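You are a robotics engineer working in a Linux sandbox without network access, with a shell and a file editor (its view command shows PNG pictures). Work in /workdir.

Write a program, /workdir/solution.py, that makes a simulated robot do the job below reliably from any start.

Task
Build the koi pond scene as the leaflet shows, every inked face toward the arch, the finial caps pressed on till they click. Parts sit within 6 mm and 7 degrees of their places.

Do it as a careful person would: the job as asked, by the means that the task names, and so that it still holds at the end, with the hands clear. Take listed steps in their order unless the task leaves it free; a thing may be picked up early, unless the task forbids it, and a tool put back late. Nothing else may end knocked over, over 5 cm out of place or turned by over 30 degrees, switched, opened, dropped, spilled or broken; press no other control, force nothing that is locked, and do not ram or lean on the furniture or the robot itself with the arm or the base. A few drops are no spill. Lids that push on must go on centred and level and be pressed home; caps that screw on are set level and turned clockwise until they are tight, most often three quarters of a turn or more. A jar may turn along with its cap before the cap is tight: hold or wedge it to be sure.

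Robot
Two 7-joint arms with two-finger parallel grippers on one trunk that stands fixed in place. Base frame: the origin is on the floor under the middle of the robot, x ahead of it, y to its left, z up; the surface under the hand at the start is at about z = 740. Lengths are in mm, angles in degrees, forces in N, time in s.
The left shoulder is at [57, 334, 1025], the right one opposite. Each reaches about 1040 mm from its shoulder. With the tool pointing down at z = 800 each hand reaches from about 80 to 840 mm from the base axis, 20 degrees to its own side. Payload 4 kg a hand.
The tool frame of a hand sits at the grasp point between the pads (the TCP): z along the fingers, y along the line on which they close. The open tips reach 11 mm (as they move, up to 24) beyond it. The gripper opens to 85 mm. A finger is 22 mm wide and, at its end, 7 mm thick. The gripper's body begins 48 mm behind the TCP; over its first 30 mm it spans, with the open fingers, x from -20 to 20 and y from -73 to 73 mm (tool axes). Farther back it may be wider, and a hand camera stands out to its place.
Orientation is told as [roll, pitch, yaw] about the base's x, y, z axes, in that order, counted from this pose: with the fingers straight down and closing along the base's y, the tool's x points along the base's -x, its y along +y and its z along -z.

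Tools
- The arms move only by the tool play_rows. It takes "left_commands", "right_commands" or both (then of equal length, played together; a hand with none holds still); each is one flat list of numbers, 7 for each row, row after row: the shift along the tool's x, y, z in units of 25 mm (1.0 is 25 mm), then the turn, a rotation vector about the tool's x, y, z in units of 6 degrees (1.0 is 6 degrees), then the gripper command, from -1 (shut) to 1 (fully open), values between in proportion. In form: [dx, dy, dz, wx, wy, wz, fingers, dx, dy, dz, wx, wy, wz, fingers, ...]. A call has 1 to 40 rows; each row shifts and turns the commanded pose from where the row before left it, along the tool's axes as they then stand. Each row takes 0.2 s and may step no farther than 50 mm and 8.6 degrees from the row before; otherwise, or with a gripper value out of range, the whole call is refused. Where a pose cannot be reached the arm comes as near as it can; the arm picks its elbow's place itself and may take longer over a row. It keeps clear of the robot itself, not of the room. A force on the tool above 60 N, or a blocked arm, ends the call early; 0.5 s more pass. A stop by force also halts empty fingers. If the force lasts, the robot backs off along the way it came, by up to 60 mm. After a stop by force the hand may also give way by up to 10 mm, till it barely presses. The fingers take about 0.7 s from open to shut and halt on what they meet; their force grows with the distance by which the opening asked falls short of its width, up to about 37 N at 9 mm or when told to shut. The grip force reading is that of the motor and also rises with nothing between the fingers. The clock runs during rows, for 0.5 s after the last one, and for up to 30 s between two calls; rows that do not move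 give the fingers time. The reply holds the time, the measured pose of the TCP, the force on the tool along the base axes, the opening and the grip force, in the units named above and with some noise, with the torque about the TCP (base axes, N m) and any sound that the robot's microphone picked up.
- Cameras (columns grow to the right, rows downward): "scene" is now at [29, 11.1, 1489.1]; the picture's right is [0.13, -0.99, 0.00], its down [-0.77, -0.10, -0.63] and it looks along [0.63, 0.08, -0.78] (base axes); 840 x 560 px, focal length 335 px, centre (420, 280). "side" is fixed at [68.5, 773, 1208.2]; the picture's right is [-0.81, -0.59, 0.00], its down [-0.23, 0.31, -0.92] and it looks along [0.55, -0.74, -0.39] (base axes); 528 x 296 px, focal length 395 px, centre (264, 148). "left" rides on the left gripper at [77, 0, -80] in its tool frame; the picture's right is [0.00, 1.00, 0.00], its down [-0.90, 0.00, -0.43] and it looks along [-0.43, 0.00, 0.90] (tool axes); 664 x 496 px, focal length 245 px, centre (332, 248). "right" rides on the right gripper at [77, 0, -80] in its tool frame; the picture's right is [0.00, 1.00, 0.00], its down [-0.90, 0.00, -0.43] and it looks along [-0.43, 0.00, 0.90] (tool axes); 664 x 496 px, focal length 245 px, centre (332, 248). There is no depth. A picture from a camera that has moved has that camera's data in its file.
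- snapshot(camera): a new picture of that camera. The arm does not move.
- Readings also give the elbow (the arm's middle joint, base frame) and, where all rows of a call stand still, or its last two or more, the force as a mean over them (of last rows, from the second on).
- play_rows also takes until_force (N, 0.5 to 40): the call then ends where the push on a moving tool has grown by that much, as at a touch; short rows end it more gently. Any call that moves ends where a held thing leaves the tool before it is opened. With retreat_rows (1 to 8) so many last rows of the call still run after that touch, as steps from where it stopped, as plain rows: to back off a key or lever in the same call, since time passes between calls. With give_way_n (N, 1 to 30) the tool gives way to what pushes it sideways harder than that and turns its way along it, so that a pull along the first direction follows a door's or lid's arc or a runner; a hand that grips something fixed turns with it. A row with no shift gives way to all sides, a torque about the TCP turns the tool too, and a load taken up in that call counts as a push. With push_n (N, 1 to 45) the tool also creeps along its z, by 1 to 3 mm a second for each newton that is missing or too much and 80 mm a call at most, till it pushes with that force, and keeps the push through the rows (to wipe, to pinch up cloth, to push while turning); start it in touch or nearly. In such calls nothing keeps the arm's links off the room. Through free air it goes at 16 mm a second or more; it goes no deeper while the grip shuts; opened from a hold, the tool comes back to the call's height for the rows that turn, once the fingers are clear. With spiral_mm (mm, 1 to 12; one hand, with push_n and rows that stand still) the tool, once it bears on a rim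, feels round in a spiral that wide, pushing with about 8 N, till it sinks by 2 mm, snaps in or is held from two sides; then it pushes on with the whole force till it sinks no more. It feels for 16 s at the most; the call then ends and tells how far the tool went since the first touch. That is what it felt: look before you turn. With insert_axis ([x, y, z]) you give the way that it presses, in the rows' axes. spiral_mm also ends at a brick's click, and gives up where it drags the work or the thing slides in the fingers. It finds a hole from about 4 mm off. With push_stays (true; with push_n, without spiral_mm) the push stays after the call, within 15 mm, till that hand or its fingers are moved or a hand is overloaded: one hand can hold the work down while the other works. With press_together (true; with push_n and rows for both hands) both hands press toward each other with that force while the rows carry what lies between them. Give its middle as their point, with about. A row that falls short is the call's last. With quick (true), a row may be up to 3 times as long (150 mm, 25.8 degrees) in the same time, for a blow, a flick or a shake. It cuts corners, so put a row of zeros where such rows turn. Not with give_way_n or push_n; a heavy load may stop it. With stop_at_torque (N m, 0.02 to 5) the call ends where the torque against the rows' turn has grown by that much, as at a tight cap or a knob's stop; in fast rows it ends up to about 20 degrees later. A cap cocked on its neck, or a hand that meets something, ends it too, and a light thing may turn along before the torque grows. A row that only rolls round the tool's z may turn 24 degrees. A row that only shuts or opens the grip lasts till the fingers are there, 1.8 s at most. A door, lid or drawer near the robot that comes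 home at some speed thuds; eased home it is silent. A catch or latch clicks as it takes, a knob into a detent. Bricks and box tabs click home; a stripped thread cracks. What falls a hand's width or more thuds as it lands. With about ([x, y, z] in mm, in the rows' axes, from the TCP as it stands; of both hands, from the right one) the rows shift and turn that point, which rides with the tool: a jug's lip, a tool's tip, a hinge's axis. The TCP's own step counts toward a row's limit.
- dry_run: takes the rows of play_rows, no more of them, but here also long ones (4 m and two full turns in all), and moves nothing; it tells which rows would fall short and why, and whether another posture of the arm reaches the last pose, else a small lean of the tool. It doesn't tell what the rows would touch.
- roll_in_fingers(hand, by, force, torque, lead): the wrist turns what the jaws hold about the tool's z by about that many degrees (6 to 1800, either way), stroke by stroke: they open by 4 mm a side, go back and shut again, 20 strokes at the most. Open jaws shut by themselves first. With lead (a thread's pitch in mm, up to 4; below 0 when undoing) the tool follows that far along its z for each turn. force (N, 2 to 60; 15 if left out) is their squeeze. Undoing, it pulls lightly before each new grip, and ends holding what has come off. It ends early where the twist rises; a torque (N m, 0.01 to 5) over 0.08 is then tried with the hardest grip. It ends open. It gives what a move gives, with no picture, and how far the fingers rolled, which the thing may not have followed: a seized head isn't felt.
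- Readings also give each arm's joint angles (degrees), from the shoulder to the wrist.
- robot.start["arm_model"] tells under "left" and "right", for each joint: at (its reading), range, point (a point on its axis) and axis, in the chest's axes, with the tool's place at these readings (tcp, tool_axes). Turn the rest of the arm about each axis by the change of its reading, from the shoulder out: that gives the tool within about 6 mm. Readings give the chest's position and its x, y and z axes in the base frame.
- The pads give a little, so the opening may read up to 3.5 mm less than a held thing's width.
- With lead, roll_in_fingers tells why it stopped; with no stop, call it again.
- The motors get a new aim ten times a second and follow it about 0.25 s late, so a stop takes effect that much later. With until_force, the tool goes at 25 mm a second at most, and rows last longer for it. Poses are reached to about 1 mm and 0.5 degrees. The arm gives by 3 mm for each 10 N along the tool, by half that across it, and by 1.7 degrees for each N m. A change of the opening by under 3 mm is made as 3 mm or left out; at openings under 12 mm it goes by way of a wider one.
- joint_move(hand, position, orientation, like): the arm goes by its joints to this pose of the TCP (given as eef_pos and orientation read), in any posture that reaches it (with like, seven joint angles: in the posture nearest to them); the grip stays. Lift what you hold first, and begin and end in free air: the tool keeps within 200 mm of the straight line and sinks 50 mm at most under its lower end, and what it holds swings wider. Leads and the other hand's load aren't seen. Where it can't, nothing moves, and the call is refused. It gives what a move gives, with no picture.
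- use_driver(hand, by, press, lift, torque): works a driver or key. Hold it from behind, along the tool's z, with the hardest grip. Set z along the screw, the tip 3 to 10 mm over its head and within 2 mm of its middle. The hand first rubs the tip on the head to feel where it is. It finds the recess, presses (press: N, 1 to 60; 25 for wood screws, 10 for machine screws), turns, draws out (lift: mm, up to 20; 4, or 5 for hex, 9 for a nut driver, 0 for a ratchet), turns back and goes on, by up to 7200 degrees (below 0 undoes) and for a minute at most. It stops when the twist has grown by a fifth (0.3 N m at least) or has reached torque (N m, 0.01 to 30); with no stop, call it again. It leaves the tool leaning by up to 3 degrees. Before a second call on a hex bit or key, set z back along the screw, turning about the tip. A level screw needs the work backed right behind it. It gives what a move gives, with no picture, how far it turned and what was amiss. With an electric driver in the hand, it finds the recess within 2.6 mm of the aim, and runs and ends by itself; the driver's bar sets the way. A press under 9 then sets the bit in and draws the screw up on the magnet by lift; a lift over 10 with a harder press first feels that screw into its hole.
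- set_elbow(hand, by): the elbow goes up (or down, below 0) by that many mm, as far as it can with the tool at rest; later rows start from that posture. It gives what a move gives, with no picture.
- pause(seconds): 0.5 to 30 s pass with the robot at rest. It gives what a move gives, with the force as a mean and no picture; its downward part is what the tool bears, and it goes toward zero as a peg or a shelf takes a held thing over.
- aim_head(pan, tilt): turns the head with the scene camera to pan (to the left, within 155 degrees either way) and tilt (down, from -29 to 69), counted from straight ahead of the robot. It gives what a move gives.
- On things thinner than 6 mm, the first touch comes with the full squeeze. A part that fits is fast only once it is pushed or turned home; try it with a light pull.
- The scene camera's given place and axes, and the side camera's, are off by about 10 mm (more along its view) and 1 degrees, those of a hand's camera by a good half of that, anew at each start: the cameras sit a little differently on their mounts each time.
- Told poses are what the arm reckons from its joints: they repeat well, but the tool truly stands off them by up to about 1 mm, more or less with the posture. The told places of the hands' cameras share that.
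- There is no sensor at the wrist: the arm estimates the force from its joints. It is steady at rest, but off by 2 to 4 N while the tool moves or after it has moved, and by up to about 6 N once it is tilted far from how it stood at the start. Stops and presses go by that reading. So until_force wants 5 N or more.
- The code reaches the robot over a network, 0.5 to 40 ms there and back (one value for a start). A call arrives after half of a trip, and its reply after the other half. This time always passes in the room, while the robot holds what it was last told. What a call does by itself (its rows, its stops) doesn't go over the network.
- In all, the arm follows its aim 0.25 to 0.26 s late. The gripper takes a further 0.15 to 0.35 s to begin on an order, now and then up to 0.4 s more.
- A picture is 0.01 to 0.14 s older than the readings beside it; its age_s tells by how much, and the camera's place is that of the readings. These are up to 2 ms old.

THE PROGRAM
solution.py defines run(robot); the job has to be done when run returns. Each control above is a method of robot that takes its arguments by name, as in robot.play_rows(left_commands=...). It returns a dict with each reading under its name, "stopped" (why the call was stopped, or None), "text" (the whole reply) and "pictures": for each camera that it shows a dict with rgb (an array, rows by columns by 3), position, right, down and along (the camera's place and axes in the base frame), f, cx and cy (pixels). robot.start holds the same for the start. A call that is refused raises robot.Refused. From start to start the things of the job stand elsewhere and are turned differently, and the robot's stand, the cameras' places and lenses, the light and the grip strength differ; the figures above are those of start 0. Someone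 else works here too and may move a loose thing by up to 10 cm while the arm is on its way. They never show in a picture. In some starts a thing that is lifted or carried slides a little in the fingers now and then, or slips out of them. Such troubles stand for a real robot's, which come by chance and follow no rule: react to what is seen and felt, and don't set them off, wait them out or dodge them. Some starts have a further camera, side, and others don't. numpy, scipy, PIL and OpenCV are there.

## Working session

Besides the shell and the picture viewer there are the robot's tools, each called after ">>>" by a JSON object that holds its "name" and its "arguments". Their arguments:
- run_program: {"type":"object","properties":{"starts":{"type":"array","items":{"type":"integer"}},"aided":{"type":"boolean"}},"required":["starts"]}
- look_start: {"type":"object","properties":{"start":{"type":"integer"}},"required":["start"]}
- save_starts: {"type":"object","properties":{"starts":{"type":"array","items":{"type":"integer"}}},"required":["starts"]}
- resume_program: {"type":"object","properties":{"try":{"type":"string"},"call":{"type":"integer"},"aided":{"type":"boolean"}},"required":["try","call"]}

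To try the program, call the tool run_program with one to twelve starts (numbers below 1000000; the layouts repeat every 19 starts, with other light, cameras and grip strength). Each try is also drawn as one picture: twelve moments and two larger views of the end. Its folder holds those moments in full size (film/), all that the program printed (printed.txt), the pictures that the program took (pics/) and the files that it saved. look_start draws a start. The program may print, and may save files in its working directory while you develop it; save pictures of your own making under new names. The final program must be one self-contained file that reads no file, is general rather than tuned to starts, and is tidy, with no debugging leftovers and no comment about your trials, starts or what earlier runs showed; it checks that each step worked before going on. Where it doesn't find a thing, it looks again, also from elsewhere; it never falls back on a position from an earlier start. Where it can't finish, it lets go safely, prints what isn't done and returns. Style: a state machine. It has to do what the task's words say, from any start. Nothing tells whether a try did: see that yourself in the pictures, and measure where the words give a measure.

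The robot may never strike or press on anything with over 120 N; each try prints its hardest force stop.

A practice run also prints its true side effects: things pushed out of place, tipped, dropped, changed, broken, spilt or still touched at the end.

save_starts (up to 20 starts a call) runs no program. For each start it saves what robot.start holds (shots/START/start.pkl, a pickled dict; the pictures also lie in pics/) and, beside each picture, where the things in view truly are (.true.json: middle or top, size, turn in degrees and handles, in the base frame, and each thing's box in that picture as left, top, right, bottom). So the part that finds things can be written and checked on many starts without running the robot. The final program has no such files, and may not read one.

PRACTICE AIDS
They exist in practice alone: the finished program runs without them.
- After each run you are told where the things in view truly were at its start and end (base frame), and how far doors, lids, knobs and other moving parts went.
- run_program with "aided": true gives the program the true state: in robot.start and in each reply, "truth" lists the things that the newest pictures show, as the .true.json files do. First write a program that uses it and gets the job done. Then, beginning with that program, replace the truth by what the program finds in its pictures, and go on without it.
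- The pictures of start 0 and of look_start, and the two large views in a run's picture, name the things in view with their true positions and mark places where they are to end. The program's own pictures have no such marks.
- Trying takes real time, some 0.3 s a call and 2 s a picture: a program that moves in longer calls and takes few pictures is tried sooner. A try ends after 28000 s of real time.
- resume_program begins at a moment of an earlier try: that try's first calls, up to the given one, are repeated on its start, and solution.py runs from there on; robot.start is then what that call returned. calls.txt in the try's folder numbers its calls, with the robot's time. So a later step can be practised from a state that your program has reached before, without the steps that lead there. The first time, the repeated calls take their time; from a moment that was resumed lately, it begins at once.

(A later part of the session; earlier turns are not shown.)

```bash
cd /workdir; cat src/b_vis.py src/c_arm.py
```

```text
# ---------------------------------------------------------------- pictures

class View:
    """A picture with its camera's pose."""

    def __init__(self, picture):
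        u, _, vt = np.linalg.svd(np.array([picture['right'], picture['down'], picture['along']], float).T)
        self.told = self.pose = frame(picture['position'], u @ vt)
        self.rgb = np.asarray(picture['rgb'], np.float32)
        self.f, self.centre = picture['f'], np.array([picture['cx'], picture['cy']]) - 0.5
        self.white = np.full(3, 155.0)        # the mat's colour
        self.hands = []                       # the hands' inverse poses and boxes when it was taken

    @property
    def eye(self):
        return self.pose[:3, 3]

    def project(self, X, pose=None):
        q = put(inv(self.pose if pose is None else pose), X)
        return self.centre + self.f * q[..., :2] / np.maximum(q[..., 2:], 1.0)

    def inside(self, pixels, margin=3):
        return ((pixels > margin) & (pixels < np.array(self.rgb.shape[1::-1]) - 1 - margin)).all(-1)

    def pick(self, pixels, image=None, method=cv2.INTER_LINEAR):
        """The image's values at a two-dimensional array of pixels."""
        return cv2.remap(self.rgb if image is None else image, np.clip(pixels, -9, 9999).astype(np.float32), None, method)

    def colours(self, X):
        """The colours at a two-dimensional array of points, where the mat's is (100, 100, 100)."""
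        return self.pick(self.project(X)) * np.float32(100 / self.white)

    def edges(self, X, along, outward, reach, channel=None):
        """Looks for an edge up to `reach` pixels to either side of each point.

        `channel` weighs the colours so that they rise outward; without it any change of colour counts.
        Gives the pixels, the outward directions in the picture, the edges' offsets and their strengths.
        """
        pixels = self.project(X)
        t = unit(self.project(X + 0.1 * along) - pixels)
        n = t[:, ::-1] * (1, -1)
        n *= np.where(((self.project(X + 0.1 * outward) - pixels) * n).sum(1) < 0, -1, 1)[:, None]
        steps = span(-reach - 0.75, reach + 0.75, 0.25)
        line = pixels[:, None] + steps[None, :, None] * n[:, None]
        profile = np.mean([self.pick(line + k * t[:, None], method=cv2.INTER_CUBIC) for k in (-0.6, 0, 0.6)], 0)
        slope = profile[:, 4:] - profile[:, :-4]
        slope = norm(slope, axis=2) if channel is None else (slope * channel[:, None]).sum(2)
        peaks = (slope[:, 1:-1] >= slope[:, :-2]) & (slope[:, 1:-1] >= slope[:, 2:])
        i = np.argmax(np.where(peaks, slope[:, 1:-1], 0) * np.exp(-0.5 * (steps[3:-3] / reach) ** 2), 1)
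        k = np.arange(len(i))
        before, top, after = slope[k, i], slope[k, i + 1], slope[k, i + 2]
        offset = steps[i + 3] + 0.125 * np.clip((before - after) / np.minimum(before - 2 * top + after, -1e-6), -1, 1)
        return pixels, n, offset, top * peaks[k, i] * self.inside(pixels, reach + 2)


def robust_fit(residuals, start, information, mean, rounds=4):
    """Least squares with a Gaussian prior that sets outliers aside; gives the answer and its information."""
    x = np.array(start, float)
    r = residuals(x)
    J = np.stack([(residuals(x + 0.01 * e) - r) / 0.01 for e in np.eye(len(x))], 1)
    for k in range(rounds + 1):
        weight = 1 / (1 + (r / (1.0 if k > 1 else 3.0)) ** 2)
        H = information + J.T @ (J * weight[:, None])
        x -= np.linalg.solve(H, J.T @ (weight * r) + information @ (x - mean))
        r = residuals(x)
    return x, H


# ---------------------------------------------------------------- the base and the calibration

PITCH = 19.0                                  # between the rows of slots; row 0 is at the back
BASE_SIZE = np.array([188.0, 230.0, 20.0])
SOCKETS = [(-76.0, 99.0), (-76.0, -99.0)]
HOLES = ([((4 - row) * PITCH, 0.0, 3.7, 121.2) for row in range(0, 9, 2)]
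         + [((4 - row) * PITCH, s * y, 3.7, 17.2) for row, y in ((1, 60), (3, 32), (5, 50), (7, 26)) for s in (1, -1)]
         + [(x, y, 14.8, 14.8) for x, y in SOCKETS])


def hole_edges():
    """Points on the rims of the base's holes, in facing pairs, with their outward directions and their holes."""
    rows = []
    for k, (x, y, dx, dy) in enumerate(HOLES):
        for t in span(-0.5, 0.5, 1 / max(4, dy // 9))[1:-1]:
            rows += [(x + s * dx / 2, y + t * dy, 0, s, 0, 0, k) for s in (1, -1)]
        for t in (-0.25, 0, 0.25) if dx > 10 else (0, 0):
            rows += [(x + t * dx, y + s * dy / 2, 0, 0, s, 0, k) for s in (1, -1)]
    rows = np.array(rows, float)
    return rows[:, :3], rows[:, 3:6], rows[:, 6].astype(int)


def border_edges():
    """Points on the border of the base's top, with their outward directions."""
    N = np.repeat([[1.0, 0, 0], [-1, 0, 0], [0, 1, 0], [0, -1, 0]], 14, 0)
    t = np.tile(span(-0.92, 0.92, 1.84 / 13), 4)[:, None]
    return (N + t * np.cross(N, (0, 0, 1))) * BASE_SIZE / 2, N


def find_base(view, top):
    """The base's rough pose from its pattern of slots, or None; `top` is about the height of its top."""
    best, scale = (0.55, None), 2.0
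    filled = cv2.morphologyEx(view.rgb, cv2.MORPH_CLOSE, np.ones((9, 9), np.uint8))
    wood = (filled[..., 0] > 1.3 * filled[..., 2] + 10) & (filled[..., 1] > 0.55 * filled[..., 0])
    slots = np.clip(np.log((filled[..., 0] + 10) / (view.rgb[..., 0] + 10)) - 0.1, 0, 0.5) * wood
    pattern = np.zeros((1200, 1200), np.float32)
    for x, y, dx, dy in HOLES:
        cv2.rectangle(pattern, np.int32(4 * np.array([y - dy / 2, x - dx / 2]) + 600), np.int32(4 * np.array([y + dy / 2, x + dx / 2]) + 599), 1.0, -1)
    pattern = cv2.GaussianBlur(cv2.resize(pattern, (150, 150), interpolation=cv2.INTER_AREA), (0, 0), 0.8)
    xs, ys = span(200, 1000, scale), span(-500, 500, scale)
    for z in top + span(-30, 30, 10):
        floor = cv2.GaussianBlur(view.pick(view.project(mesh(xs, ys, z)).reshape(len(xs), len(ys), 2), slots), (0, 0), 0.6)
        floor += 0.03 * (np.indices(floor.shape).sum(0) % 2).astype(np.float32)   # so that bare ground scores low
        for yaw in span(-24, 24, 2):
            turned = cv2.warpAffine(pattern, cv2.getRotationMatrix2D((74.5, 74.5), -yaw, 1), (150, 150))[22:128, 15:135]
            _, score, _, (j, i) = cv2.minMaxLoc(cv2.matchTemplate(floor, turned, cv2.TM_CCOEFF_NORMED))
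            if score > best[0]:
                best = score, np.array([xs[i] + 52.5 * scale, ys[j] + 59.5 * scale, z, yaw])
    return best[1]


class Tracker:
    """A Kalman filter for the base's place and for what is amiss in the told poses.

    For each arm it holds the camera's error on its mount, the offsets of the seven joints, and
    a small remainder that lasts only while the arm stays near its posture.
    """
    MOUNT, JOINTS, REMAINDER = np.arange(6), np.arange(6, 13), np.arange(13, 19)
    BASE = np.arange(38, 42)
    SPREAD = np.array([4.0] * 3 + [0.6] * 3 + [0.12] * 7 + [0.25] * 3 + [0.04] * 3)

    def __init__(self):
        self.x = np.zeros(42)
        self.P = np.diag(np.r_[self.SPREAD, self.SPREAD, np.ones(4)] ** 2)
        self.postures = {}
        self.placed = False
        self.filled = set()                   # holes that hold a part
        self.hidden = lambda view, X: np.zeros(len(X), bool)
        self.whites = {}                      # the mat's colour in each camera
        self.support = self.expected = 0      # how many edges agreed in the last picture, and how many should have

    @staticmethod
    def base_at(v):
        return shift(*v[:3]) @ spin(z=v[3])

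    @property
    def base(self):
        return self.base_at(self.x[self.BASE])

    @property
    def agrees(self):
        """Whether the last picture showed the base where it is thought to be."""
        return self.support >= max(20, 0.5 * self.expected)

    @property
    def lost(self):
        """Whether the last picture should have shown the base well, but did not."""
        return self.expected > 50 and self.support < 0.25 * self.expected

    def place_base(self, v):
        self.x[self.BASE], self.placed = v, True
        self.P[self.BASE, :] = self.P[:, self.BASE] = 0
        self.loosen(8.0, 2.0)
        self.P[40, 40] = 10.0 ** 2

    def loosen(self, distance, angle):
        """The base may have slid."""
        self.P[self.BASE, self.BASE] += np.array([distance, distance, 0, angle]) ** 2

    def follow(self, arm):
        """Lets the remainder fade as the arm changes its posture; gives the arm's place in the state."""
        first, q = 19 * (arm.side < 0), arm.read('joint angles')
        keep = np.exp(-(norm(q - self.postures.setdefault(arm.name, q)) / 40) ** 2)
        if keep < 0.9:
            i = first + self.REMAINDER
            self.x[i] *= keep
            self.P[i, :] *= keep
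            self.P[:, i] *= keep
            self.P[i, i] += (1 - keep ** 2) * self.SPREAD[self.REMAINDER] ** 2
            self.postures[arm.name] = q
        return first

    def error_of(self, v, joints, tcp):
        points, axes = joints
        offsets, remainder = v[self.JOINTS], v[self.REMAINDER]
        d = np.radians(offsets) @ np.cross(axes, tcp - points) + remainder[:3]
        return frame(tcp + d, turn(offsets @ axes + remainder[3:])) @ frame(-tcp)

    def arm_error(self, arm):
        first = self.follow(arm)
        return self.error_of(self.x[first:first + 19], arm.joints(), arm.read('eef_pos'))

    def measure(self, view, base, reach):
        """The base's edges in a picture: points in the base's frame, their pixels and their directions there,
        and how many points should have been in sight."""
        X, N, hole = hole_edges()
        border, out = border_edges()
        facing = ((put(inv(base), view.eye) - border) * out).sum(1) > 0
        border[facing, 2] = -BASE_SIZE[2]
        channel = np.vstack([np.tile([0.7, 0.3, 0], (len(X), 1)), np.tile([-1.0, 0, 1], (len(border), 1))])
        m, X, N = len(X), np.vstack([X, border]), np.vstack([N, out]) @ base[:3, :3].T
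        pixels, n, offset, strength = view.edges(put(base, X), np.cross(N, (0, 0, 1)), N, reach, channel)
        beside = view.pick((pixels + (offset + np.r_[np.full(m, 2.0), np.full(len(X) - m, -2.5)])[:, None] * n)[None])[0]
        in_sight = view.inside(pixels, reach + 2) & ~self.hidden(view, put(base, X))
        in_sight[:m] &= ~np.isin(hole, list(self.filled))
        good = in_sight & (strength > 0.09 * beside[:, 0] + 2) & (beside[:, 0] > 1.15 * beside[:, 2] + 5)
        good[:m] = np.repeat(good[:m].reshape(-1, 2).all(1), 2)
        offset[:m] -= np.repeat(offset[:m].reshape(-1, 2).mean(1), 2)
        offset[m:] += np.where(facing, 0.7, 0.15)     # shade makes the border seem to lie farther in
        return X[good], (pixels + offset[:, None] * n)[good], n[good], in_sight.sum()

    def update(self, arm, view):
        """Fits the base in a picture and sets the picture's true pose."""
        first = self.follow(arm)
        joints, tcp = arm.joints(), arm.read('eef_pos')
        marks = mesh((-60, 60), (-60, 60), 0)

        def camera(x):
            v = x[first:first + 19]
            return self.error_of(v, joints, tcp) @ view.told @ twist(v[self.MOUNT])

        def corners(x):
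            return view.project(put(self.base_at(x[self.BASE]), marks), camera(x)).ravel()

        view.pose, view.white = camera(self.x), self.whites.get(arm.name, view.white)
        self.support = self.expected = 0
        if not self.placed:
            return
        x, information = self.x, inv(self.P)
        J = np.stack([(corners(x + 0.01 * e) - corners(x)) / 0.01 for e in np.eye(42)], 1)
        doubt = np.sqrt(np.diag(J @ self.P @ J.T).max())
        rough = find_base(view, x[40]) if doubt > 3 else None
        if rough is not None:
            seen = view.project(put(self.base_at(rough), marks)).ravel()
            x, _ = robust_fit(lambda x: (corners(x) - seen) / 3, x, information, self.x)
        for reach in [r for r in (6, 4) if r < 3 * doubt] + [3, 2, 1.5]:
            view.pose = camera(x)
            X, pixels, n, self.expected = self.measure(view, self.base_at(x[self.BASE]), reach)
            if len(X) < 12:
                break

            def residuals(x):
                return ((view.project(put(self.base_at(x[self.BASE]), X), camera(x)) - pixels) * n).sum(1) / (0.2 * reach)
            x, H = robust_fit(residuals, x, information, self.x)
        else:
            self.support = int((np.abs(residuals(x)) < 1.5).sum())
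        if self.agrees:
            self.x, self.P = x, inv(H)
        view.pose = camera(self.x)
        if self.agrees and self.support > 150 and arm.name not in self.whites:
            border, out = border_edges()
            mat = view.pick(view.project(put(self.base, border + 12 * out - (0, 0, BASE_SIZE[2])))[None])[0]
            view.white = self.whites[arm.name] = np.median(mat[mat[:, 2] >= np.median(mat[:, 2])], 0)


# ---------------------------------------------------------------- arms

TIP = 24.0                                    # from the grasp point to the shut fingertips
OPEN = 85.0
WRIST = 309.0                                 # from the grasp point back to the wrist's centre
REACH = (270.0, 734.0)                        # usable distances from the shoulder to the wrist's centre
CAMERA = frame((77, 0, -80), turn((0, -25.3, 0)) @ turn((0, 0, 90)))   # a hand camera in the tool frame
EASY = np.array([-5.0, 35, -40, 80, 25, 70, 120])                      # joint angles with the elbow up and out


def tip_at(opening):
    """How far the fingertips reach beyond the grasp point; they swing on links of 57 mm."""
    return TIP - 57 + np.sqrt(57 ** 2 - (opening / 2 - 6) ** 2)


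def hand_boxes(opening):
    """Boxes that hold the hand, as their low and high corners in the tool frame."""
    h, tip = opening / 2, tip_at(opening)
    boxes = [((-20, -40, -80), (20, 40, -48)), ((-38, -45, -120), (38, 45, -80)), ((38, -47, -122), (100, 47, -78)),
             ((-47, -47, -165), (80, 47, -120)), ((-50, -50, -360), (50, 50, -165))]
    for x, inner, outer, back, front in ((11, h, h + 7.5, tip - 38, tip), (7.5, h, h + 13, tip - 38, tip - 4),
                                         (15, h, h + 28, tip - 44, tip - 38), (20, 0.7 * h, h + 36, tip - 54, tip - 44),
                                         (20, 0.5 * h, h + 41, tip - 65, tip - 54), (20, 0.3 * h, h + 48, tip - 77, tip - 65),
                                         (20, 0, 62 + 0.26 * h, -80, tip - 77)):
        outer = min(outer, 73)
        boxes += [((-x, inner, back), (x, outer, front)), ((-x, -outer, back), (x, -inner, front))]
    return np.array(boxes, float)


def hand_cloud(opening, step, margin=0):
    return np.vstack([box_cloud(box + [[-margin], [margin]], step) for box in hand_boxes(opening)])


def looking(point, distance, elevation, azimuth):
    """The tool pose at which the hand camera faces a point; at azimuth 0 it looks along x."""
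    level = frame(R=np.array([[0, 0, 1], [1, 0, 0], [0, 1, 0]], float))
    return frame(point) @ spin(z=azimuth) @ spin(y=elevation) @ shift(-distance) @ level @ inv(CAMERA)


class Arm:
    """One arm: its readings, its calibrated pose and its moves."""

    def __init__(self, rig, name):
        self.rig, self.name = rig, name
        self.side = 1 if name == 'left' else -1
        self.model = {key: np.array(rig.robot.start['arm_model'][name][key], float)
                      for key in ('at', 'range', 'point', 'axis', 'tcp', 'tool_axes')}
        self.chest = frame(rig.state['chest position'], np.array(rig.state['chest axes'], float).T)
        self.aim = self.told
        self.width = self.opening             # the opening that is asked for

    def read(self, key):
        return np.array(self.rig.state[f'{self.name}_{key}'], float)

    @property
    def opening(self):
        return float(self.read('opening'))

    @property
    def told(self):
        R = Rotation.from_euler('xyz', self.read('orientation'), degrees=True).as_matrix()
        return frame(self.read('eef_pos'), R) @ DOWN

    @property
    def error(self):
        """What turns a told pose into the true one, in the present posture."""
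        return self.rig.tracker.arm_error(self)

    @property
    def pose(self):
        return self.error @ self.told

    def chain(self, q):
        """The tool's pose at these joint angles, a point on each joint's axis, and the axes."""
        T, points, axes = self.chest, [], []
        turns = turn(unit(self.model['axis']) * (q - self.model['at'])[:, None])
        for point, axis, R in zip(self.model['point'], unit(self.model['axis']), turns):
            points.append(put(T, point))
            axes.append(T[:3, :3] @ axis)
            T = T @ frame(point - R @ point, R)
        return T @ frame(self.model['tcp'], self.model['tool_axes'].T), np.array(points), np.array(axes)

    def joints(self):
        return self.chain(self.read('joint angles'))[1:]

    def posture(self, T, q):
        """Joint angles near q that reach a pose, and how many degrees they keep from their limits; -1 if there are none."""
        low, high = self.model['range'].T
        for k in range(40):
            tool, points, axes = self.chain(q)
            miss = np.r_[T[:3, 3] - tool[:3, 3], 5 * turn_of(T @ inv(tool))]
            if k > 8 and norm(miss) < 1:
                return q, np.minimum(q - low, high - q).min()
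            J = np.vstack([np.radians(np.cross(axes, tool[:3, 3] - points)).T, 5 * axes.T])
            undo = J.T @ inv(J @ J.T + 0.02 * np.eye(6))
            ease = np.clip(low + 30 - q, 0, None) - np.clip(q - high + 30, 0, None) + (EASY - q) * np.eye(7)[2] * 0.3
            step = undo @ miss + (ease - undo @ J @ ease) * (k < 20)
            q = np.clip(q + step / max(1, np.abs(step).max() / 25), low, high)
        return q, -1.0

    def best_posture(self, T):
        """The posture with the elbow up that reaches a pose most easily."""
        seeds = [np.r_[EASY[:4], wrist] for wrist in ((25, 70, 120), (25, 70, 0), (25, 70, -120), (-60, -50, 120), (-60, -50, -60))]
        return max((self.posture(T, q) for q in seeds), key=lambda found: min(found[1], 25) - 0.03 * norm((found[0] - EASY)[:6]))

    def slack(self, T):
        """How far the wrist stays inside its reach at this tool pose."""
        distance = norm(put(T, (0, 0, -WRIST)) - put(self.chest, (57, 334 * self.side, 0)))
        return min(distance - REACH[0], REACH[1] - distance)

    def rows(self, start, targets, step, angle):
        """Rows that lead the tool along straight lines through told poses."""
        rows = []
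        for target in targets:
            d, w = target[:3, 3] - start[:3, 3], turn_of(inv(start) @ target)
            n = int(max(1, np.ceil(norm(d) / step), np.ceil(norm(w) / angle)))
            for i in range(n):
                R = start[:3, :3] @ turn(w * i / n)
                rows.append([*(R.T @ d / n / 25), *(w / n / 6), np.clip(2 * self.width / OPEN - 1, -1, 1)])
            start = target
        return rows

    def commands(self, rows):
        return {f'{self.name}_commands': [float(v) for row in rows for v in row]}

    def play(self, rows, **options):
        """Plays rows; False if the robot stopped them."""
        for i in range(0, len(rows), 40):
            if self.rig.call('play_rows', **self.commands(rows[i:i + 40]), **options)['stopped']:
                self.aim = self.told
                return False
        return True

    def go(self, target, step=40.0, angle=8.0, **options):
        """Moves straight to a true pose; False if the robot stopped on the way or fell short."""
        target = inv(self.error) @ target
        rows, self.aim = self.rows(self.aim, [target], step, angle), target
        done = self.play(rows, **options)
        distance, angle = apart(self.aim, self.told)
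        if distance > 5 or angle > 2.5:
            self.aim = self.told
            return False
        return done

    def steer(self, target, **options):
        """Like go, but makes up for how far the arm now stands off its aim."""
        self.aim = self.told
        return self.go(target, **options)

    def swing(self, target, like):
        """Goes to a pose by the joints, into a posture like the given one."""
        angles = Rotation.from_matrix((target @ DOWN)[:3, :3]).as_euler('xyz', degrees=True)
        try:
            stopped = self.rig.call('joint_move', hand=self.name, position=target[:3, 3].tolist(),
                                    orientation=angles.tolist(), like=[float(v) for v in like])['stopped']
        except self.rig.robot.Refused:
            return False
        self.aim = self.told
        return not stopped

    def can_go(self, targets):
        if min(self.slack(T) for T in targets) < -2:
            return False
        try:
            return 'fall short' not in self.rig.robot.dry_run(**self.commands(self.rows(self.aim, targets, 1000, 45)))['text']
        except self.rig.robot.Refused:
            return False

    def grip(self, width):
        self.width = width
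        self.play(self.rows(self.aim, [self.aim] * 2, 1, 1))

    def look(self):
        """A picture from this hand, which also refines the calibration and the base's place."""
        self.rig.call('pause', seconds=0.5)
        view = View(self.rig.robot.snapshot(camera=self.name)['pictures'][self.name])
        view.hands = [(inv(arm.pose), hand_boxes(arm.opening)) for arm in self.rig.arms]
        self.rig.tracker.update(self, view)
        return view


class Rig:
    """The robot with its latest readings."""

    def __init__(self, robot):
        self.robot, self.state = robot, robot.start
        self.left, self.right = self.arms = Arm(self, 'left'), Arm(self, 'right')
        self.tracker = Tracker()
        self.clicks = 0

    def call(self, tool, **arguments):
        self.state = getattr(self.robot, tool)(**arguments)
        self.clicks += any(sound in self.state['text'] for sound in ('click', 'snap'))
        return self.state

    def other(self, arm):
        return self.right if arm is self.left else self.left
```

```bash
cd /workdir; cat src/d_models.py
```

```text
# ---------------------------------------------------------------- finding a part in pictures

INK = dict(beige=(88, 78, 62), sun=(80, 30, 22), blue=(20, 36, 55), teal=(15, 49, 47), green=(34, 58, 43),
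           reed=(28, 46, 22), grey=(37, 36, 32), stalk=(68, 73, 69), white=(85, 80, 75), orange=(86, 42, 16),
           yellow=(88, 68, 17), red=(63, 18, 16), pink=(74, 43, 54), lacquer=(74, 24, 20), peg=(64, 48, 31),
           gold=(74, 56, 14))                 # on an upright face, where the mat is (100, 100, 100)
SKYLIGHT = np.array([0.6, 0.7, 0.88])         # how much lighter a board is where it faces upward
WAYS = np.radians(np.arange(0, 360, 22.5))    # directions in a picture


def likeness(colours, inks):
    """How well colours agree with inks, from 0 to 1; they may be paler, lighter or darker."""
    a, b = colours + 2, np.asarray(inks, np.float32) + 2
    total, usual = a.sum(-1, keepdims=True), b.sum(-1, keepdims=True)
    tint, wanted = a / total - 1 / 3, b / usual - 1 / 3
    depth = norm(wanted, axis=-1)
    share = np.clip((tint * wanted).sum(-1) / depth ** 2, 0.6, 1.25)
    miss = ((tint - share[..., None] * wanted) ** 2).sum(-1) / (0.025 + 0.1 * depth) ** 2
    return np.exp(-0.5 * (miss + (np.log(total / usual)[..., 0] / 0.6) ** 2))


def moved(image, d):
    """The image with each pixel taken from d farther on."""
    return cv2.warpAffine(image, np.c_[np.eye(2), -d], image.shape[1::-1], borderMode=cv2.BORDER_REPLICATE)


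@functools.lru_cache(4)
def contrasts(view):
    """The picture's colours and, for each of the WAYS, where they change along it rather than across it."""
    rgb = cv2.GaussianBlur(view.rgb * np.float32(100 / view.white), (0, 0), 0.6)
    steps = 1.6 * np.c_[np.cos(WAYS), np.sin(WAYS)]
    near = [moved(rgb, -step) for step in steps]
    change = [np.abs(a - near[k - len(WAYS) // 2]).sum(2) for k, a in enumerate(near)]
    return rgb, [np.clip((change[k] - change[k - len(WAYS) // 4]) / (0.2 * a.sum(2) + 7), 0, 1) for k, a in enumerate(near)]


@functools.lru_cache(16)
def borders(view, ink, radius):
    """For each of the WAYS, how well a patch of the ink ends that way within some pixels, from 0 to 3."""
    rgb, changes = contrasts(view)
    like = np.float32(np.maximum(likeness(rgb, ink), likeness(rgb, ink * (1 + SKYLIGHT))))
    disc = cv2.getStructuringElement(cv2.MORPH_ELLIPSE, (2 * radius + 1,) * 2)
    return [np.uint8(3 * cv2.blur(cv2.dilate(moved(like, -1.9 * np.array([np.cos(way), np.sin(way)])) * change, disc), (radius | 1,) * 2) + 0.5)
            for way, change in zip(WAYS, changes)]


def trace(line, step):
    """Evenly spaced points along a line, with their directions."""
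    d = np.diff(line, axis=0)
    ends = np.cumsum(norm(d, axis=1))
    n = max(1, round(ends[-1] / step))
    s = (np.arange(n) + 0.5) * ends[-1] / n
    i = np.searchsorted(ends, s)
    return line[i + 1] - unit(d[i]) * (ends[i] - s)[:, None], unit(d[i])


def attitudes(step, rolls):
    """Rotations that point the z axis every way, each with these turns about it."""
    angles = [(azimuth, tilt, roll) for tilt in span(0, 180, step) for roll in rolls
              for azimuth in np.linspace(0, 360, max(1, round(360 * np.sin(np.radians(tilt)) / step)), endpoint=False)]
    return Rotation.from_euler('ZYZ', angles, degrees=True).as_matrix()


class Model:
    """A part's looks.

    A subclass gives its main `ink`, a `cloud` of points within `low` and `high`, `contour(eye)`,
    `hides(eye, X)` and `facing(eye)`, which is 1 where it shows in full and 0 where it is seen end on.
    """
    lit = 0                                   # how much of the skylight its face takes

    @property
    def size(self):
        return norm(self.high - self.low)

    @property
    def middle(self):
        return (self.low + self.high) / 2

    def faced(self, views, pose, hidden):
        return pose

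    def outline(self, view, pose, hidden):
        """The contour's points in sight: outer and inner points, directions, one-pixel steps outward, inks."""
        eye = put(inv(pose), view.eye)
        X, inner, along, out, inks = self.contour(eye)
        across = unit(np.cross(X - eye, along))
        across *= (np.sign((across * out).sum(1)) * norm(X - eye, axis=1) / view.f)[:, None]
        seen = view.inside(view.project(put(pose, X))) & ~hidden(view, put(pose, X))
        return [a[seen] for a in (X, inner, along, across, inks * (1 + self.lit * abs(pose[2, 0]) * SKYLIGHT))]

    def scores(self, view, poses, hidden, gap=1.5, most=400):
        """For each of some like poses, the share of the contour with the right colour within and another without."""
        outline = self.outline(view, poses[len(poses) // 2], hidden)
        X, inner, _, across, inks = (a[::len(a) // most + 1] for a in outline)
        if len(X) < 10:
            return np.zeros(len(poses))
        result = []
        for some in np.array_split(poses, len(poses) // 4000 + 1):
            a, b = (view.colours(put(some, P)) for P in (inner - gap * across, X + gap * across))
            contrast = np.minimum(np.abs(a - b).sum(2) / (0.25 * a.sum(2) + 7), 1)
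            result.append((likeness(a, inks) * contrast).mean(1))
        return np.concatenate(result)

    def agreement(self, views, pose, hidden):
        """A pose's score in several pictures; each counts by how much of the part it shows."""
        eyes = [put(inv(pose), view.eye) for view in views]
        shares = [len(self.outline(view, pose, hidden)[0]) / len(self.contour(eye)[0]) * self.facing(eye - self.middle) for view, eye in zip(views, eyes)]
        return np.dot(shares, [self.scores(view, pose[None], hidden)[0] for view in views]) / max(sum(shares), 0.3 * len(views))

    def refine(self, views, pose, free, hidden):
        """Fits the contour to the edges in the pictures; `free` tells how far it may move along each axis of a twist."""
        start, v = pose, np.zeros(6)
        for reach in (2.5, 1.5, 1.5):
            found = []
            for view in views:
                X, inner, along, across, _ = self.outline(view, pose, hidden)
                if len(X):
                    R = pose[:3, :3].T
                    pixels, n, offset, strength = view.edges(put(pose, X), along @ R, across @ R, reach)
                    rim = np.abs(((X - inner) * across).sum(1)) / (across ** 2).sum(1)
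                    found.append((view, X, pixels + offset[:, None] * n, n, np.clip(strength / 20, 0, 1) / (0.2 * reach + 0.5 * rim)))
            if not found:
                break

            def residuals(v):
                T = start @ twist(v * free)
                return np.concatenate([((view.project(put(T, X)) - pixels) * n).sum(1) * weight for view, X, pixels, n, weight in found])
            v, _ = robust_fit(residuals, v, np.eye(6), 0)
            pose = start @ twist(v * free)
        return pose

    def match(self, views, batches, free, hidden):
        """The best pose out of batches of like poses, refined in all the pictures, and its score in the first."""
        view, leaders = views[0], []
        for poses in batches:
            scores = self.scores(view, poses, hidden, gap=2.2, most=70)
            leaders += [(scores[i] - 0.04 * k, poses[i]) for k, i in enumerate(np.argsort(-scores)[:4])]
        leaders.sort(key=lambda leader: -leader[0])
        fitted = [self.refine(views, pose, free, hidden) for _, pose in leaders[:4]]
        return max(((pose, self.scores(view, pose[None], hidden)[0]) for pose in fitted), key=lambda found: found[1])

    def sweep(self, views, turns, low, high, step, taken):
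        """Tries each rotation at all the places of a grid; gives each one's best pose, the best first.

        The part lies between the corners `low` and `high` in x and y, and so does its lowest point in z.
        `taken` marks in each picture the pixels that belong to other things.
        """
        hull = self.cloud[ConvexHull(self.cloud).vertices] @ turns.transpose(0, 2, 1)
        xs, ys, zs = (np.arange(a, b, step) for a, b in zip(low, high + (0, 0, np.ptp(hull[..., 2], axis=1).max() + 3 * step)))
        grid, strides = mesh(zs, xs, ys)[:, [1, 2, 0]], np.array([len(ys), 1, len(xs) * len(ys)])
        centre, count = (low + high) / 2 + (0, 0, 20), int((high[2] - low[2]) / step + 1) * strides[2]

        @functools.cache
        def volumes(j, ink):
            pixels = views[j].project(grid).reshape(-1, len(ys), 2).astype(np.float32)
            radius = max(1, round(step * views[j].f / norm(views[j].eye - centre)))
            return [views[j].pick(pixels, image * ~taken[j], cv2.INTER_NEAREST).ravel() for image in borders(views[j], ink, radius)]
        found = []
        for R, corner in zip(turns, hull.min(1)):
            total, expected = np.zeros(count, np.uint8), 0
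            for j, view in enumerate(views):
                eye = (view.eye - centre) @ R
                X, _, along, out, inks = self.contour(eye + self.middle)
                n = int(85 / len(views) * self.facing(eye))
                i = ((np.arange(n) + j / len(views)) * len(X) / max(n, 1)).astype(int)
                across = np.cross(along[i], unit(eye))
                d = view.project(centre + (across * np.sign((across * out[i]).sum(1))[:, None]) @ R.T) - view.project(centre)
                ways = np.round(np.arctan2(d[:, 1], d[:, 0]) / WAYS[1]).astype(int)
                offsets = np.round((X[i] @ R.T - corner) / step).clip(0).astype(int) @ strides
                for way, offset, ink in zip(ways.tolist(), offsets.tolist(), inks[i].tolist()):
                    total += volumes(j, tuple(ink))[way][offset:offset + count]
                expected += 1.2 * n
            found.append((total.max() - expected, frame(grid[total.argmax()] - corner, R)))
        return [pose for _, pose in sorted(found, key=lambda match: -match[0])]

    def seek(self, views, turns, low, high, free, hidden, taken):
        """The pose with one of these rotations, or near one, that agrees best with the pictures, and its score.

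        `free` tells along and about which of the room's axes it may be moved for a closer fit.
        """
        step, leaders, fitted = np.clip(self.size / 26, 2, 6), [], []
        for pose in self.sweep(views, turns, low, high, step, taken)[:300]:
            if len(leaders) < 8 and all(norm(put(pose, self.cloud) - put(other, self.cloud), axis=1).max() > 4 * step for other in leaders):
                leaders.append(pose)
        for pose in leaders:
            X = put(pose, self.cloud)
            near = turn(mesh(*[span(-8, 8, 4) if axis else 0 for axis in free[3:]])) @ pose[:3, :3]
            margin = 2 * step * (np.array(free[:3]) > 0)
            pose = self.sweep(views, near, X.min(0) - margin, np.r_[X.max(0)[:2], X[:, 2].min()] + margin, max(step / 2.5, 1.2), taken)[0]
            pose = self.refine(views, pose, np.abs(np.r_[free[:3] @ pose[:3, :3] ** 2, free[3:] @ pose[:3, :3] ** 2]), hidden)
            fitted.append((pose, self.agreement(views, pose, hidden)))
        return max(fitted, key=lambda found: found[1])


class Flat(Model):
    """A board, 3 mm thick, whose inked face looks along -x; its back is of one colour.

    Its outline and the marks on its face are anticlockwise lines of (y, z), each with the ink that lies within.
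    """
    HALF, lit = 1.5, 1

    def __init__(self, ink, outline, marks=()):
        self.ink = INK[ink]
        lines = [(name, np.c_[np.zeros(len(line)), line], k < len(outline)) for k, (name, line) in enumerate(outline + list(marks))]
        self.polygon = np.vstack([line for _, line, rim in lines if rim])
        self.low, self.high = self.polygon.min(0) - (self.HALF, 0, 0), self.polygon.max(0) + (self.HALF, 0, 0)
        self.front, self.back = self.drawing([line for line in lines if line[0]]), self.drawing([(ink, self.polygon, True)])
        self.face = cv2.fillPoly(np.zeros((400, 400), np.uint8), [np.int32(self.polygon[:, 1:].round() + 200)], 1)
        self.shadow = cv2.dilate(self.face, np.ones((5, 5), np.uint8))
        grid = mesh(0, span(-90, 90, 5), span(-15, 130, 5))
        face = np.vstack([grid[self.within(self.face, grid)], trace(self.polygon, 4.0)[0]])
        self.cloud = np.vstack([face - (self.HALF, 0, 0), face + (self.HALF, 0, 0)])

    def drawing(self, lines):
        """Points on lines, their directions along and outward, their inks, and whether they are on the rim."""
        traced = [(*trace(line, 3.0 if self.size > 150 else 2.0), INK[name], rim) for name, line, rim in lines]
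        points, along = (np.vstack([t[k] for t in traced]) for k in (0, 1))
        return points, along, np.cross(along, (1, 0, 0)), *(np.array([t[k] for t in traced for _ in t[0]]) for k in (2, 3))

    @staticmethod
    def within(mask, X):
        i = np.clip(np.round(X[:, 1:]) + 200, 0, 399).astype(int)
        return mask[i[:, 1], i[:, 0]] > 0

    def facing(self, eye):
        return np.sqrt(abs(unit(eye)[0]))

    def hides(self, eye, X):
        behind = (X[:, 0] * eye[0] < 0) & (np.abs(X[:, 0]) > self.HALF + 1)
        t = eye[0] / np.where(behind, eye[0] - X[:, 0], 1)
        return behind & self.within(self.shadow, eye + t[:, None] * (X - eye))

    def contour(self, eye):
        points, along, out, inks, rim = self.front if eye[0] < 0 else self.back
        near = np.array([np.sign(eye[0]) * self.HALF, 0, 0])
        side_shows = rim & (((eye - points) * out).sum(1) > 0)
        return points + np.outer(np.where(side_shows, -1, 1), near), points + near, along, out, inks

    def faced(self, views, pose, hidden):
        """The pose, or the one with the other face forward if the face in sight is patterned or plain when it should not be."""
        grain, share = np.array([self.pattern(view, pose, hidden) for view in views]).T
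        k = share.argmax()
        if share[k] < 0.1 or (grain[k] > 0.03) == (put(inv(pose), views[k].eye)[0] < 0):
            return pose
        turned = self.refine(views, pose @ spin(z=180), np.ones(6), hidden)
        return turned if self.agreement(views, turned, hidden) > self.agreement(views, pose, hidden) - 0.12 else pose

    def pattern(self, view, pose, hidden):
        """How strongly the face that a picture shows is patterned, and how much of it shows."""
        eye = put(inv(pose), view.eye)
        X = mesh(np.sign(eye[0]) * self.HALF, span(-90, 90, 1.5), span(0, 126, 1.5))
        X = put(pose, X[self.within(cv2.erode(self.face, np.ones((9, 9), np.uint8)), X)])
        seen = view.inside(view.project(X)) & ~np.any([hidden(view, X + d) for d in mesh((-4, 4), (-4, 4), (-4, 4))], 0)
        fine, coarse = (cv2.GaussianBlur(view.rgb, (0, 0), blur) for blur in (0.6, 1.3))
        grain = view.pick(view.project(X)[None], np.abs(fine - coarse).sum(2) / (coarse.sum(2) + 30))[0]
        return np.percentile(grain[seen], 96) if seen.any() else 0, seen.mean() * self.facing(eye - self.middle) ** 4


class Solid(Model):
    """A part made of convex bodies about the z axis, each given by its ink and its corners."""

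    def __init__(self, *bodies):
        self.bodies = [(INK[ink], np.array(corners, float)) for ink, corners in bodies]
        self.ink = self.bodies[0][0]
        self.boxes = np.array([(corners.min(0), corners.max(0)) for _, corners in self.bodies])
        self.cloud = np.vstack([box_cloud(box, 5.0) if len(corners) == 8 else corners for box, (_, corners) in zip(self.boxes, self.bodies)])
        self.low, self.high = self.cloud.min(0), self.cloud.max(0)

    def facing(self, eye):
        return (1 - unit(eye)[np.argmax(self.high - self.low)] ** 2) ** 0.25

    def hides(self, eye, X):
        return boxes_hide(self.boxes + [[-1], [1]], eye, X)

    def contour(self, eye):
        axes = np.linalg.svd([self.middle - eye])[2]

        def flat(X):
            q = (X - eye) @ axes.T
            return np.float32(1000 * q[:, 1:] / q[:, :1])
        hulls = [corners[cv2.convexHull(flat(corners), returnPoints=False)[:, 0]] for _, corners in self.bodies]
        pieces = []
        for (ink, corners), hull in zip(self.bodies, hulls):
            X, along = trace(np.vstack([hull, hull[:1]]), np.clip(self.size / 50, 1, 4))
            free = np.ones(len(X), bool)
            for other in (flat(other) for other in hulls if other is not hull):
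                free &= [cv2.pointPolygonTest(other, (float(u), float(v)), True) < -4 for u, v in flat(X)]
            out, inner = X - hull.mean(0), X
            if len(corners) == 8:             # a box's face mirrors the room where it is seen at a slant
                arm = (X - corners.mean(0)) * (np.abs(along) < 0.5)
                facing = unit(eye - X) * np.sign(arm)
                inner = X - 2 * arm * (facing < 0) * (facing.max(1, keepdims=True) < 0.42)
            pieces.append([a[free] for a in (X, inner, along, out, np.tile(ink, (len(X), 1)))])
        return [np.vstack(a) for a in zip(*pieces)]
```

```bash
cd /workdir; cat src/d_parts.py
```

```text
# ---------------------------------------------------------------- the kit
# A standing part's frame has its origin in the middle of the tab, level with the top of the board
# that it stands in; x points away from its inked face, y to the left and z up.

TAB = 13.5                                    # how deep the parts stand in their holes
RACK = 3.0                                    # how much lower the racks' tops are than the base's
MAT = 4.0                                     # how thick the mat under the kit is
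POST_TOP, PEG_TOP = 115.0, 140.0
BEAM_SIZE = np.array([22.0, 244.0, 16.0])
CAP_RADIUS = 9.7


def mirrored(points):
    return [(-y, z) for y, z in points[::-1]]


def oval(y, z, a, b, start, end):
    return [(y + a * np.cos(t), z + b * np.sin(t)) for t in np.radians(span(start, end, 15))]


def rings(*levels):
    return [(x, y, z) for radius, z in levels for x, y in oval(0, 0, radius, radius, 0, 345)]


def foot(width, tab):
    """A lower edge, from left to right in y, with its tab."""
    side = [(tab / 2 - 1, -TAB), (tab / 2, 3 - TAB), (tab / 2, 0), (width / 2, 0)]
    return mirrored(side) + side


def sky():
    return Flat('beige', [('beige', foot(172, 120) + oval(0, 100, 86, 25.5, 0, 180) + [(-86, 0)])],
                [('sun', oval(-18.5, 93.5, 19, 19, 30, 360))])


def wave(ink, height, scallops):
    crest = [(86 - 172 * t / scallops, height - 10 * abs(np.sin(np.pi * t))) for t in span(0, scallops, 0.125)]
    return Flat(ink, [(ink, crest[-1:] + foot(172, 120) + crest[:1]), (None, crest)], [(ink, [(y, z - 2.8) for y, z in crest])])


def pebbles():
    ys = span(-80.5, 80.5, 2.3)[::-1]
    tops = [12 + (13 if k % 2 else 10.5) * np.sqrt(np.clip(1 - ((ys - 22 * (k - 3)) / 14.5) ** 2, 0, 1)) for k in range(7)]
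    return Flat('grey', [('grey', foot(159, 120) + list(zip(ys, np.max(tops, 0))) + [(-79.5, 0)])])


def koi(ink, fins, rise, facing):
    body = [(5, 42.9), (14, 44.1), (22, 46.6), (27, 50.1), (28.3, 54.3), (27.4, 58.2), (23, 61.6), (17.4, 63.3), (10.8, 63.7), (4, 63.2)]
    lines = [(ink, body), (fins, [(4, 63.2), (-7.2, 64.6), (-7.9, 55.4)]), (ink, [(-7.9, 55.4), (-17.9, 43.2)]),
             (fins, [(-17.9, 43.2), (-29.2, 42.9), (-23.4, 37.4), (-20.9, 27.1), (-16.7, 37.1)]),
             (ink, [(-16.7, 37.1), (-11.4, 40.1), (-5, 41.9)])]
    lines = [(name, [(y, z + rise) for y, z in line]) for name, line in lines]
    lines += [('stalk', [(-5, 41.9 + rise), (-5, 9.5), (-10, 0)]), (ink, foot(20, 16)), ('stalk', [(10, 0), (5, 9.5), (5, 42.9 + rise)])]
    spots = [(fins, oval(y, z + rise, 3.7, 3.7, 0, 360)) for y, z in ((9.7, 58), (-3.8, 53.5))]
    if facing < 0:
        lines, spots = ([(name, mirrored(line)) for name, line in some[::-1]] for some in (lines, spots))
    return Flat(ink, lines, spots)


def lily():
    petals = [(4, 21), (10.3, 20), (17.3, 23.2), (22, 30.8), (13.4, 31.7), (13.7, 40.8), (5.3, 37.2), (0, 45.8)]
    stem = [(10, 0), (4, 8), (4, 21)]
    return Flat('pink', [('pink', foot(20, 16)), ('reed', stem), ('pink', petals + mirrored(petals[:-1])), ('reed', mirrored(stem))])


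def reed():
    blades = [(15.3, 59), (17.6, 86), (5.3, 49), (4.7, 67), (0, 108.5), (-4.9, 67), (-5.9, 58), (-17.4, 94), (-15.7, 63.5), (-11, 0)]
    return Flat('reed', [('reed', foot(22, 16) + blades)])


def post(bottom):
    peg = rings(*[(3.75, z) for z in span(POST_TOP, PEG_TOP - 2, 7)], (2.4, PEG_TOP))
    return Solid(('lacquer', mesh((-7, 7), (-7, 7), (bottom, POST_TOP))), ('peg', peg))


def beam():
    return Solid(('lacquer', mesh((-0.5, 0.5), (-0.5, 0.5), (0, 1)) * BEAM_SIZE))


def cap():
    return Solid(('gold', rings((CAP_RADIUS, 0), (CAP_RADIUS, 7), (CAP_RADIUS, 14), (4, 20))), ('gold', rings((4, 20), (0.7, 26))))


# A hold is the tool's pose in a part's frame, with the width between the fingers and what speaks against it.
# Its kind is 'usual', 'faces' or 'edges', or 'aside' if it serves only to move the part.
Hold = collections.namedtuple('Hold', 'pose width cost kind')


def pinch(y, z, lean, side):
    """The tool's pose with its fingertips at (0, y, z), closing along x and leaning toward one side."""
    return shift(0, y, z) @ spin(x=-side * lean) @ spin(z=90 * side) @ DOWN @ shift(z=-TIP)


def face_holds(cloud, closing, kind):
    """Holds from all round on the two faces that lie across the y axis of the rotation `closing`."""
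    across = cloud @ closing[:, 1]
    width, boxes = np.ptp(across), hand_boxes(np.ptp(across) + 8)
    for angle in range(0, 360, 15):
        R = closing @ turn((0, angle, 0))
        X = cloud @ R
        face = X[across > across.max() - 0.1]
        for x, depth in mesh(span(face[:, 0].min(), face[:, 0].max(), 7), (11, 20, 31)):
            strip = face[np.abs(face[:, 0] - x) < 11]
            tips = np.array([x, across.max() - width / 2, strip[:, 2].min() + depth])
            pad = strip[strip[:, 2] < tips[2]]
            if len(pad) > 8 and box_gap(boxes, X - tips + (0, 0, TIP), 4) > 3:
                cost = 2 + max(0, 26 - len(pad)) / 6 + norm(pad.mean(0) - face.mean(0)) / 35
                yield Hold(frame(R @ tips, R) @ shift(z=-TIP), width, cost, kind)


def edge_holds(polygon):
    """Holds on two opposite edges of a board, from either face; the fingertips are level with that face."""
    rim = np.vstack([polygon, trace(polygon, 1.0)[0]])
    for roll, side in mesh((0, 90, 180, 270), (90, -90)):
        R = turn((roll, 0, 0)) @ turn((0, side, 0))
        x, y, _ = (rim @ R).T
        for centre in span(x.min() - 6, x.max() + 6, 3):
            pad, wider = np.abs(x - centre) < 11, np.abs(x - centre) < 13.5
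            low, high = y[pad].min(), y[pad].max()
            one, other = x[pad & (y < low + 0.6)], x[pad & (y > high - 0.6)]
            skew = max(one.min() - other.max(), other.min() - one.max())
            if 7 < high - low < OPEN - 7 and skew < 0.12 * (high - low) and np.ptp(y[wider]) < high - low + 1.5:
                cost = 3 + abs(centre - x.mean()) / 30 + (high - low) / 60 - min(max(np.ptp(one), np.ptp(other)), 20) / 10
                yield Hold(frame(R @ (centre, (low + high) / 2, -Flat.HALF), R) @ shift(z=-tip_at(high - low)), high - low, cost, 'edges')


class Part:
    """A part of the kit and its seat in the base's frame.

    A subclass tells how thick it is between the fingers and how much wider they open, how deep it goes in,
    how it may be held, from where it is watched at its seat and along which axes it may slide in the grip.
    """
    stage = 0                                 # the parts of earlier stages have to be in before it
    turns = (0,)                              # about z, which make no difference at the seat
    rests = ()                                # how it lies when it is unpacked
    shown = None                              # its looks in the rack, if they differ
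    sure = 0.45                               # the score from which it counts as found where it may be anywhere

    def __init__(self, name, model, seat, hole=None):
        self.name, self.model, self.seat, self.hole = name, model, seat, hole
        self.shown = self.shown or model
        self.seen = None                      # its pose when it was last seen
        self.near = None                      # where to look for it when it is lost
        self.strayed = False                  # whether it may lie any way up
        self.seated = False
        self.failures = 0

    def twins(self, pose):
        """The poses that cannot be told from this one."""
        return [pose]

    def lose(self, near):
        self.seen, self.near, self.strayed, self.seated, self.shown = None, near, True, False, self.model


class Cutout(Part):
    """A flat part that waits in a rack on one side of the base."""
    width, spare, depth, spots = 3.0, 17, TAB, [(225, 30, 0)]
    play = np.array([0, 3, 3, 3, 0, 0])

    def __init__(self, name, model, hole, side, hold, leans):
        """It is held at the point `hold` of its face; the tool's lean lies between two, the first of them the better."""
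        super().__init__(name, model, shift(*HOLES[hole][:2]), hole)
        self.side, self.hold, self.leans = side, hold, np.linspace(*leans, abs(leans[1] - leans[0]) // 4 + 1)

    def attitudes(self):
        return attitudes(12, span(0, 348, 12)) @ turn((0, -90, 0))

    def usual_holds(self, arm):
        return [Hold(pinch(*self.hold, lean, arm.side), self.width, 0.12 * k, 'usual') for k, lean in enumerate(self.leans) if arm.side == self.side]

    def other_holds(self):
        return [hold for side in (90, -90) for hold in face_holds(self.model.cloud, turn((0, 0, side)), 'faces')] + list(edge_holds(self.model.polygon))


class Post(Cutout):
    stage, width, spots = 1, 14.0, [(230, 30, 0)]
    play = np.array([0.2, 3, 3, 3, 0, 0])
    shown = post(0)

    def attitudes(self):
        return attitudes(8, (0, 30, 60))

    def twins(self, pose):
        return [pose @ spin(z=angle) for angle in (0, 90, 180, 270)]

    def other_holds(self):
        return list(face_holds(self.model.cloud, turn((0, 0, 90)), 'faces'))


class Beam(Part):
    stage, width, spare, depth, spots = 2, BEAM_SIZE[0], 14, PEG_TOP - POST_TOP, [(260, 15, -35), (260, 15, 35)]
    play = np.array([1, 3, 3, 2, 0, 0.4])
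    rests = turn(mesh(0, 0, span(-90, 85, 5)))

    def attitudes(self):
        return attitudes(6, (0, 90)) @ turn((90, 0, 0))

    def twins(self, pose):
        return [pose @ spin(z=angle) @ over for angle in (0, 180) for over in (np.eye(4), shift(z=BEAM_SIZE[2]) @ spin(y=180))]

    def usual_holds(self, arm):
        return [Hold(pinch(0, 2.5 + 11 * np.sin(np.radians(lean)), lean, arm.side), self.width, 0.12 * k, 'usual') for k, lean in enumerate((10, 20, 0))]

    def other_holds(self):
        return [*face_holds(self.model.cloud, turn((0, 0, 90)), 'faces'), *face_holds(self.model.cloud, turn((90, 0, 0)), 'aside')]


class Cap(Part):
    stage, width, spare, depth, spots = 3, 2 * CAP_RADIUS, 9, PEG_TOP - POST_TOP - BEAM_SIZE[2], []
    play = np.array([0.5, 0.5, 3, 0, 0, 0])
    turns, sure = range(-180, 180, 15), 0.6
    rests = turn(mesh(0, 0, span(0, 345, 15))) @ turn((0, 90, 0))

    def attitudes(self):
        return attitudes(15, (0,))

    def twins(self, pose):
        """Its x axis points as far down as it can, unless it stands upright."""
        down = np.degrees(np.arctan2(-pose[2, 1], -pose[2, 0]))
        return [pose @ spin(z=angle) for angle in (range(0, 360, 30) if pose[2, 2] > 0.8 else (down,))]

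    def usual_holds(self, arm):
        """Across the cap, leaning toward its point, which faces the hand's camera."""
        return [Hold(shift(CAP_RADIUS - 1.5 - 11 * np.sin(np.radians(lean)), 0, 2 + 11 * np.cos(np.radians(lean))) @ spin(y=lean + 90) @ spin(z=180) @ shift(z=-TIP),
                     self.width, 0.12 * k, 'usual') for k, lean in enumerate((20, 28, 12, 4, 35, 90, 65))]

    def other_holds(self):
        """Across it or from end to end, either way round."""
        return [Hold(shift(CAP_RADIUS - 1.5, 0, z) @ spin(y=90) @ spin(z=angle) @ shift(z=-TIP), width, cost, 'aside')
                for angle, z, width, cost in ((0, 7, self.width, 1), (180, 7, self.width, 1), (90, 13, 26, 4), (270, 13, 26, 4))]


def kit():
    """The parts in the leaflet's order."""
    reeds, lilies, posts, caps = reed(), lily(), post(-TAB), cap()
    return [Cutout('left reed', reeds, 5, -1, (0, 58), (25, 57)),
            Cutout('right reed', reeds, 6, -1, (0, 62), (4, 32)),
            Cutout('sky', sky(), 0, 1, (8, 98), (20, 44)),
            Cutout('blue wave', wave('blue', 70, 4), 1, 1, (75, 35), (60, 48)),
            Cutout('orange koi', koi('orange', 'white', 18, -1), 7, -1, (0, 66), (12, 48)),
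            Cutout('white koi', koi('white', 'sun', 18, 1), 8, -1, (0, 66), (4, 36)),
            Cutout('teal wave', wave('teal', 52.5, 5), 2, 1, (70, 28), (54, 46)),
            Cutout('yellow koi', koi('yellow', 'white', 0, -1), 9, -1, (0, 48), (12, 48)),
            Cutout('red koi', koi('red', 'white', 0, 1), 10, -1, (0, 48), (4, 36)),
            Cutout('green wave', wave('green', 36.5, 6), 3, 1, (0, 21), (2, 14)),
            Cutout('left lily', lilies, 11, -1, (0, 27), (8, 40)),
            Cutout('right lily', lilies, 12, -1, (0, 27), (4, 36)),
            Cutout('pebbles', pebbles(), 4, 1, (62, 9), (24, 40)),
            Post('left post', posts, 13, -1, (0, 80), (12, 48)),
            Post('right post', posts, 14, -1, (0, 80), (4, 28)),
            Beam('beam', beam(), shift(SOCKETS[0][0], 0, POST_TOP)),
            Cap('left cap', caps, shift(*SOCKETS[0], POST_TOP + BEAM_SIZE[2])),
            Cap('right cap', caps, shift(*SOCKETS[1], POST_TOP + BEAM_SIZE[2]))]
```

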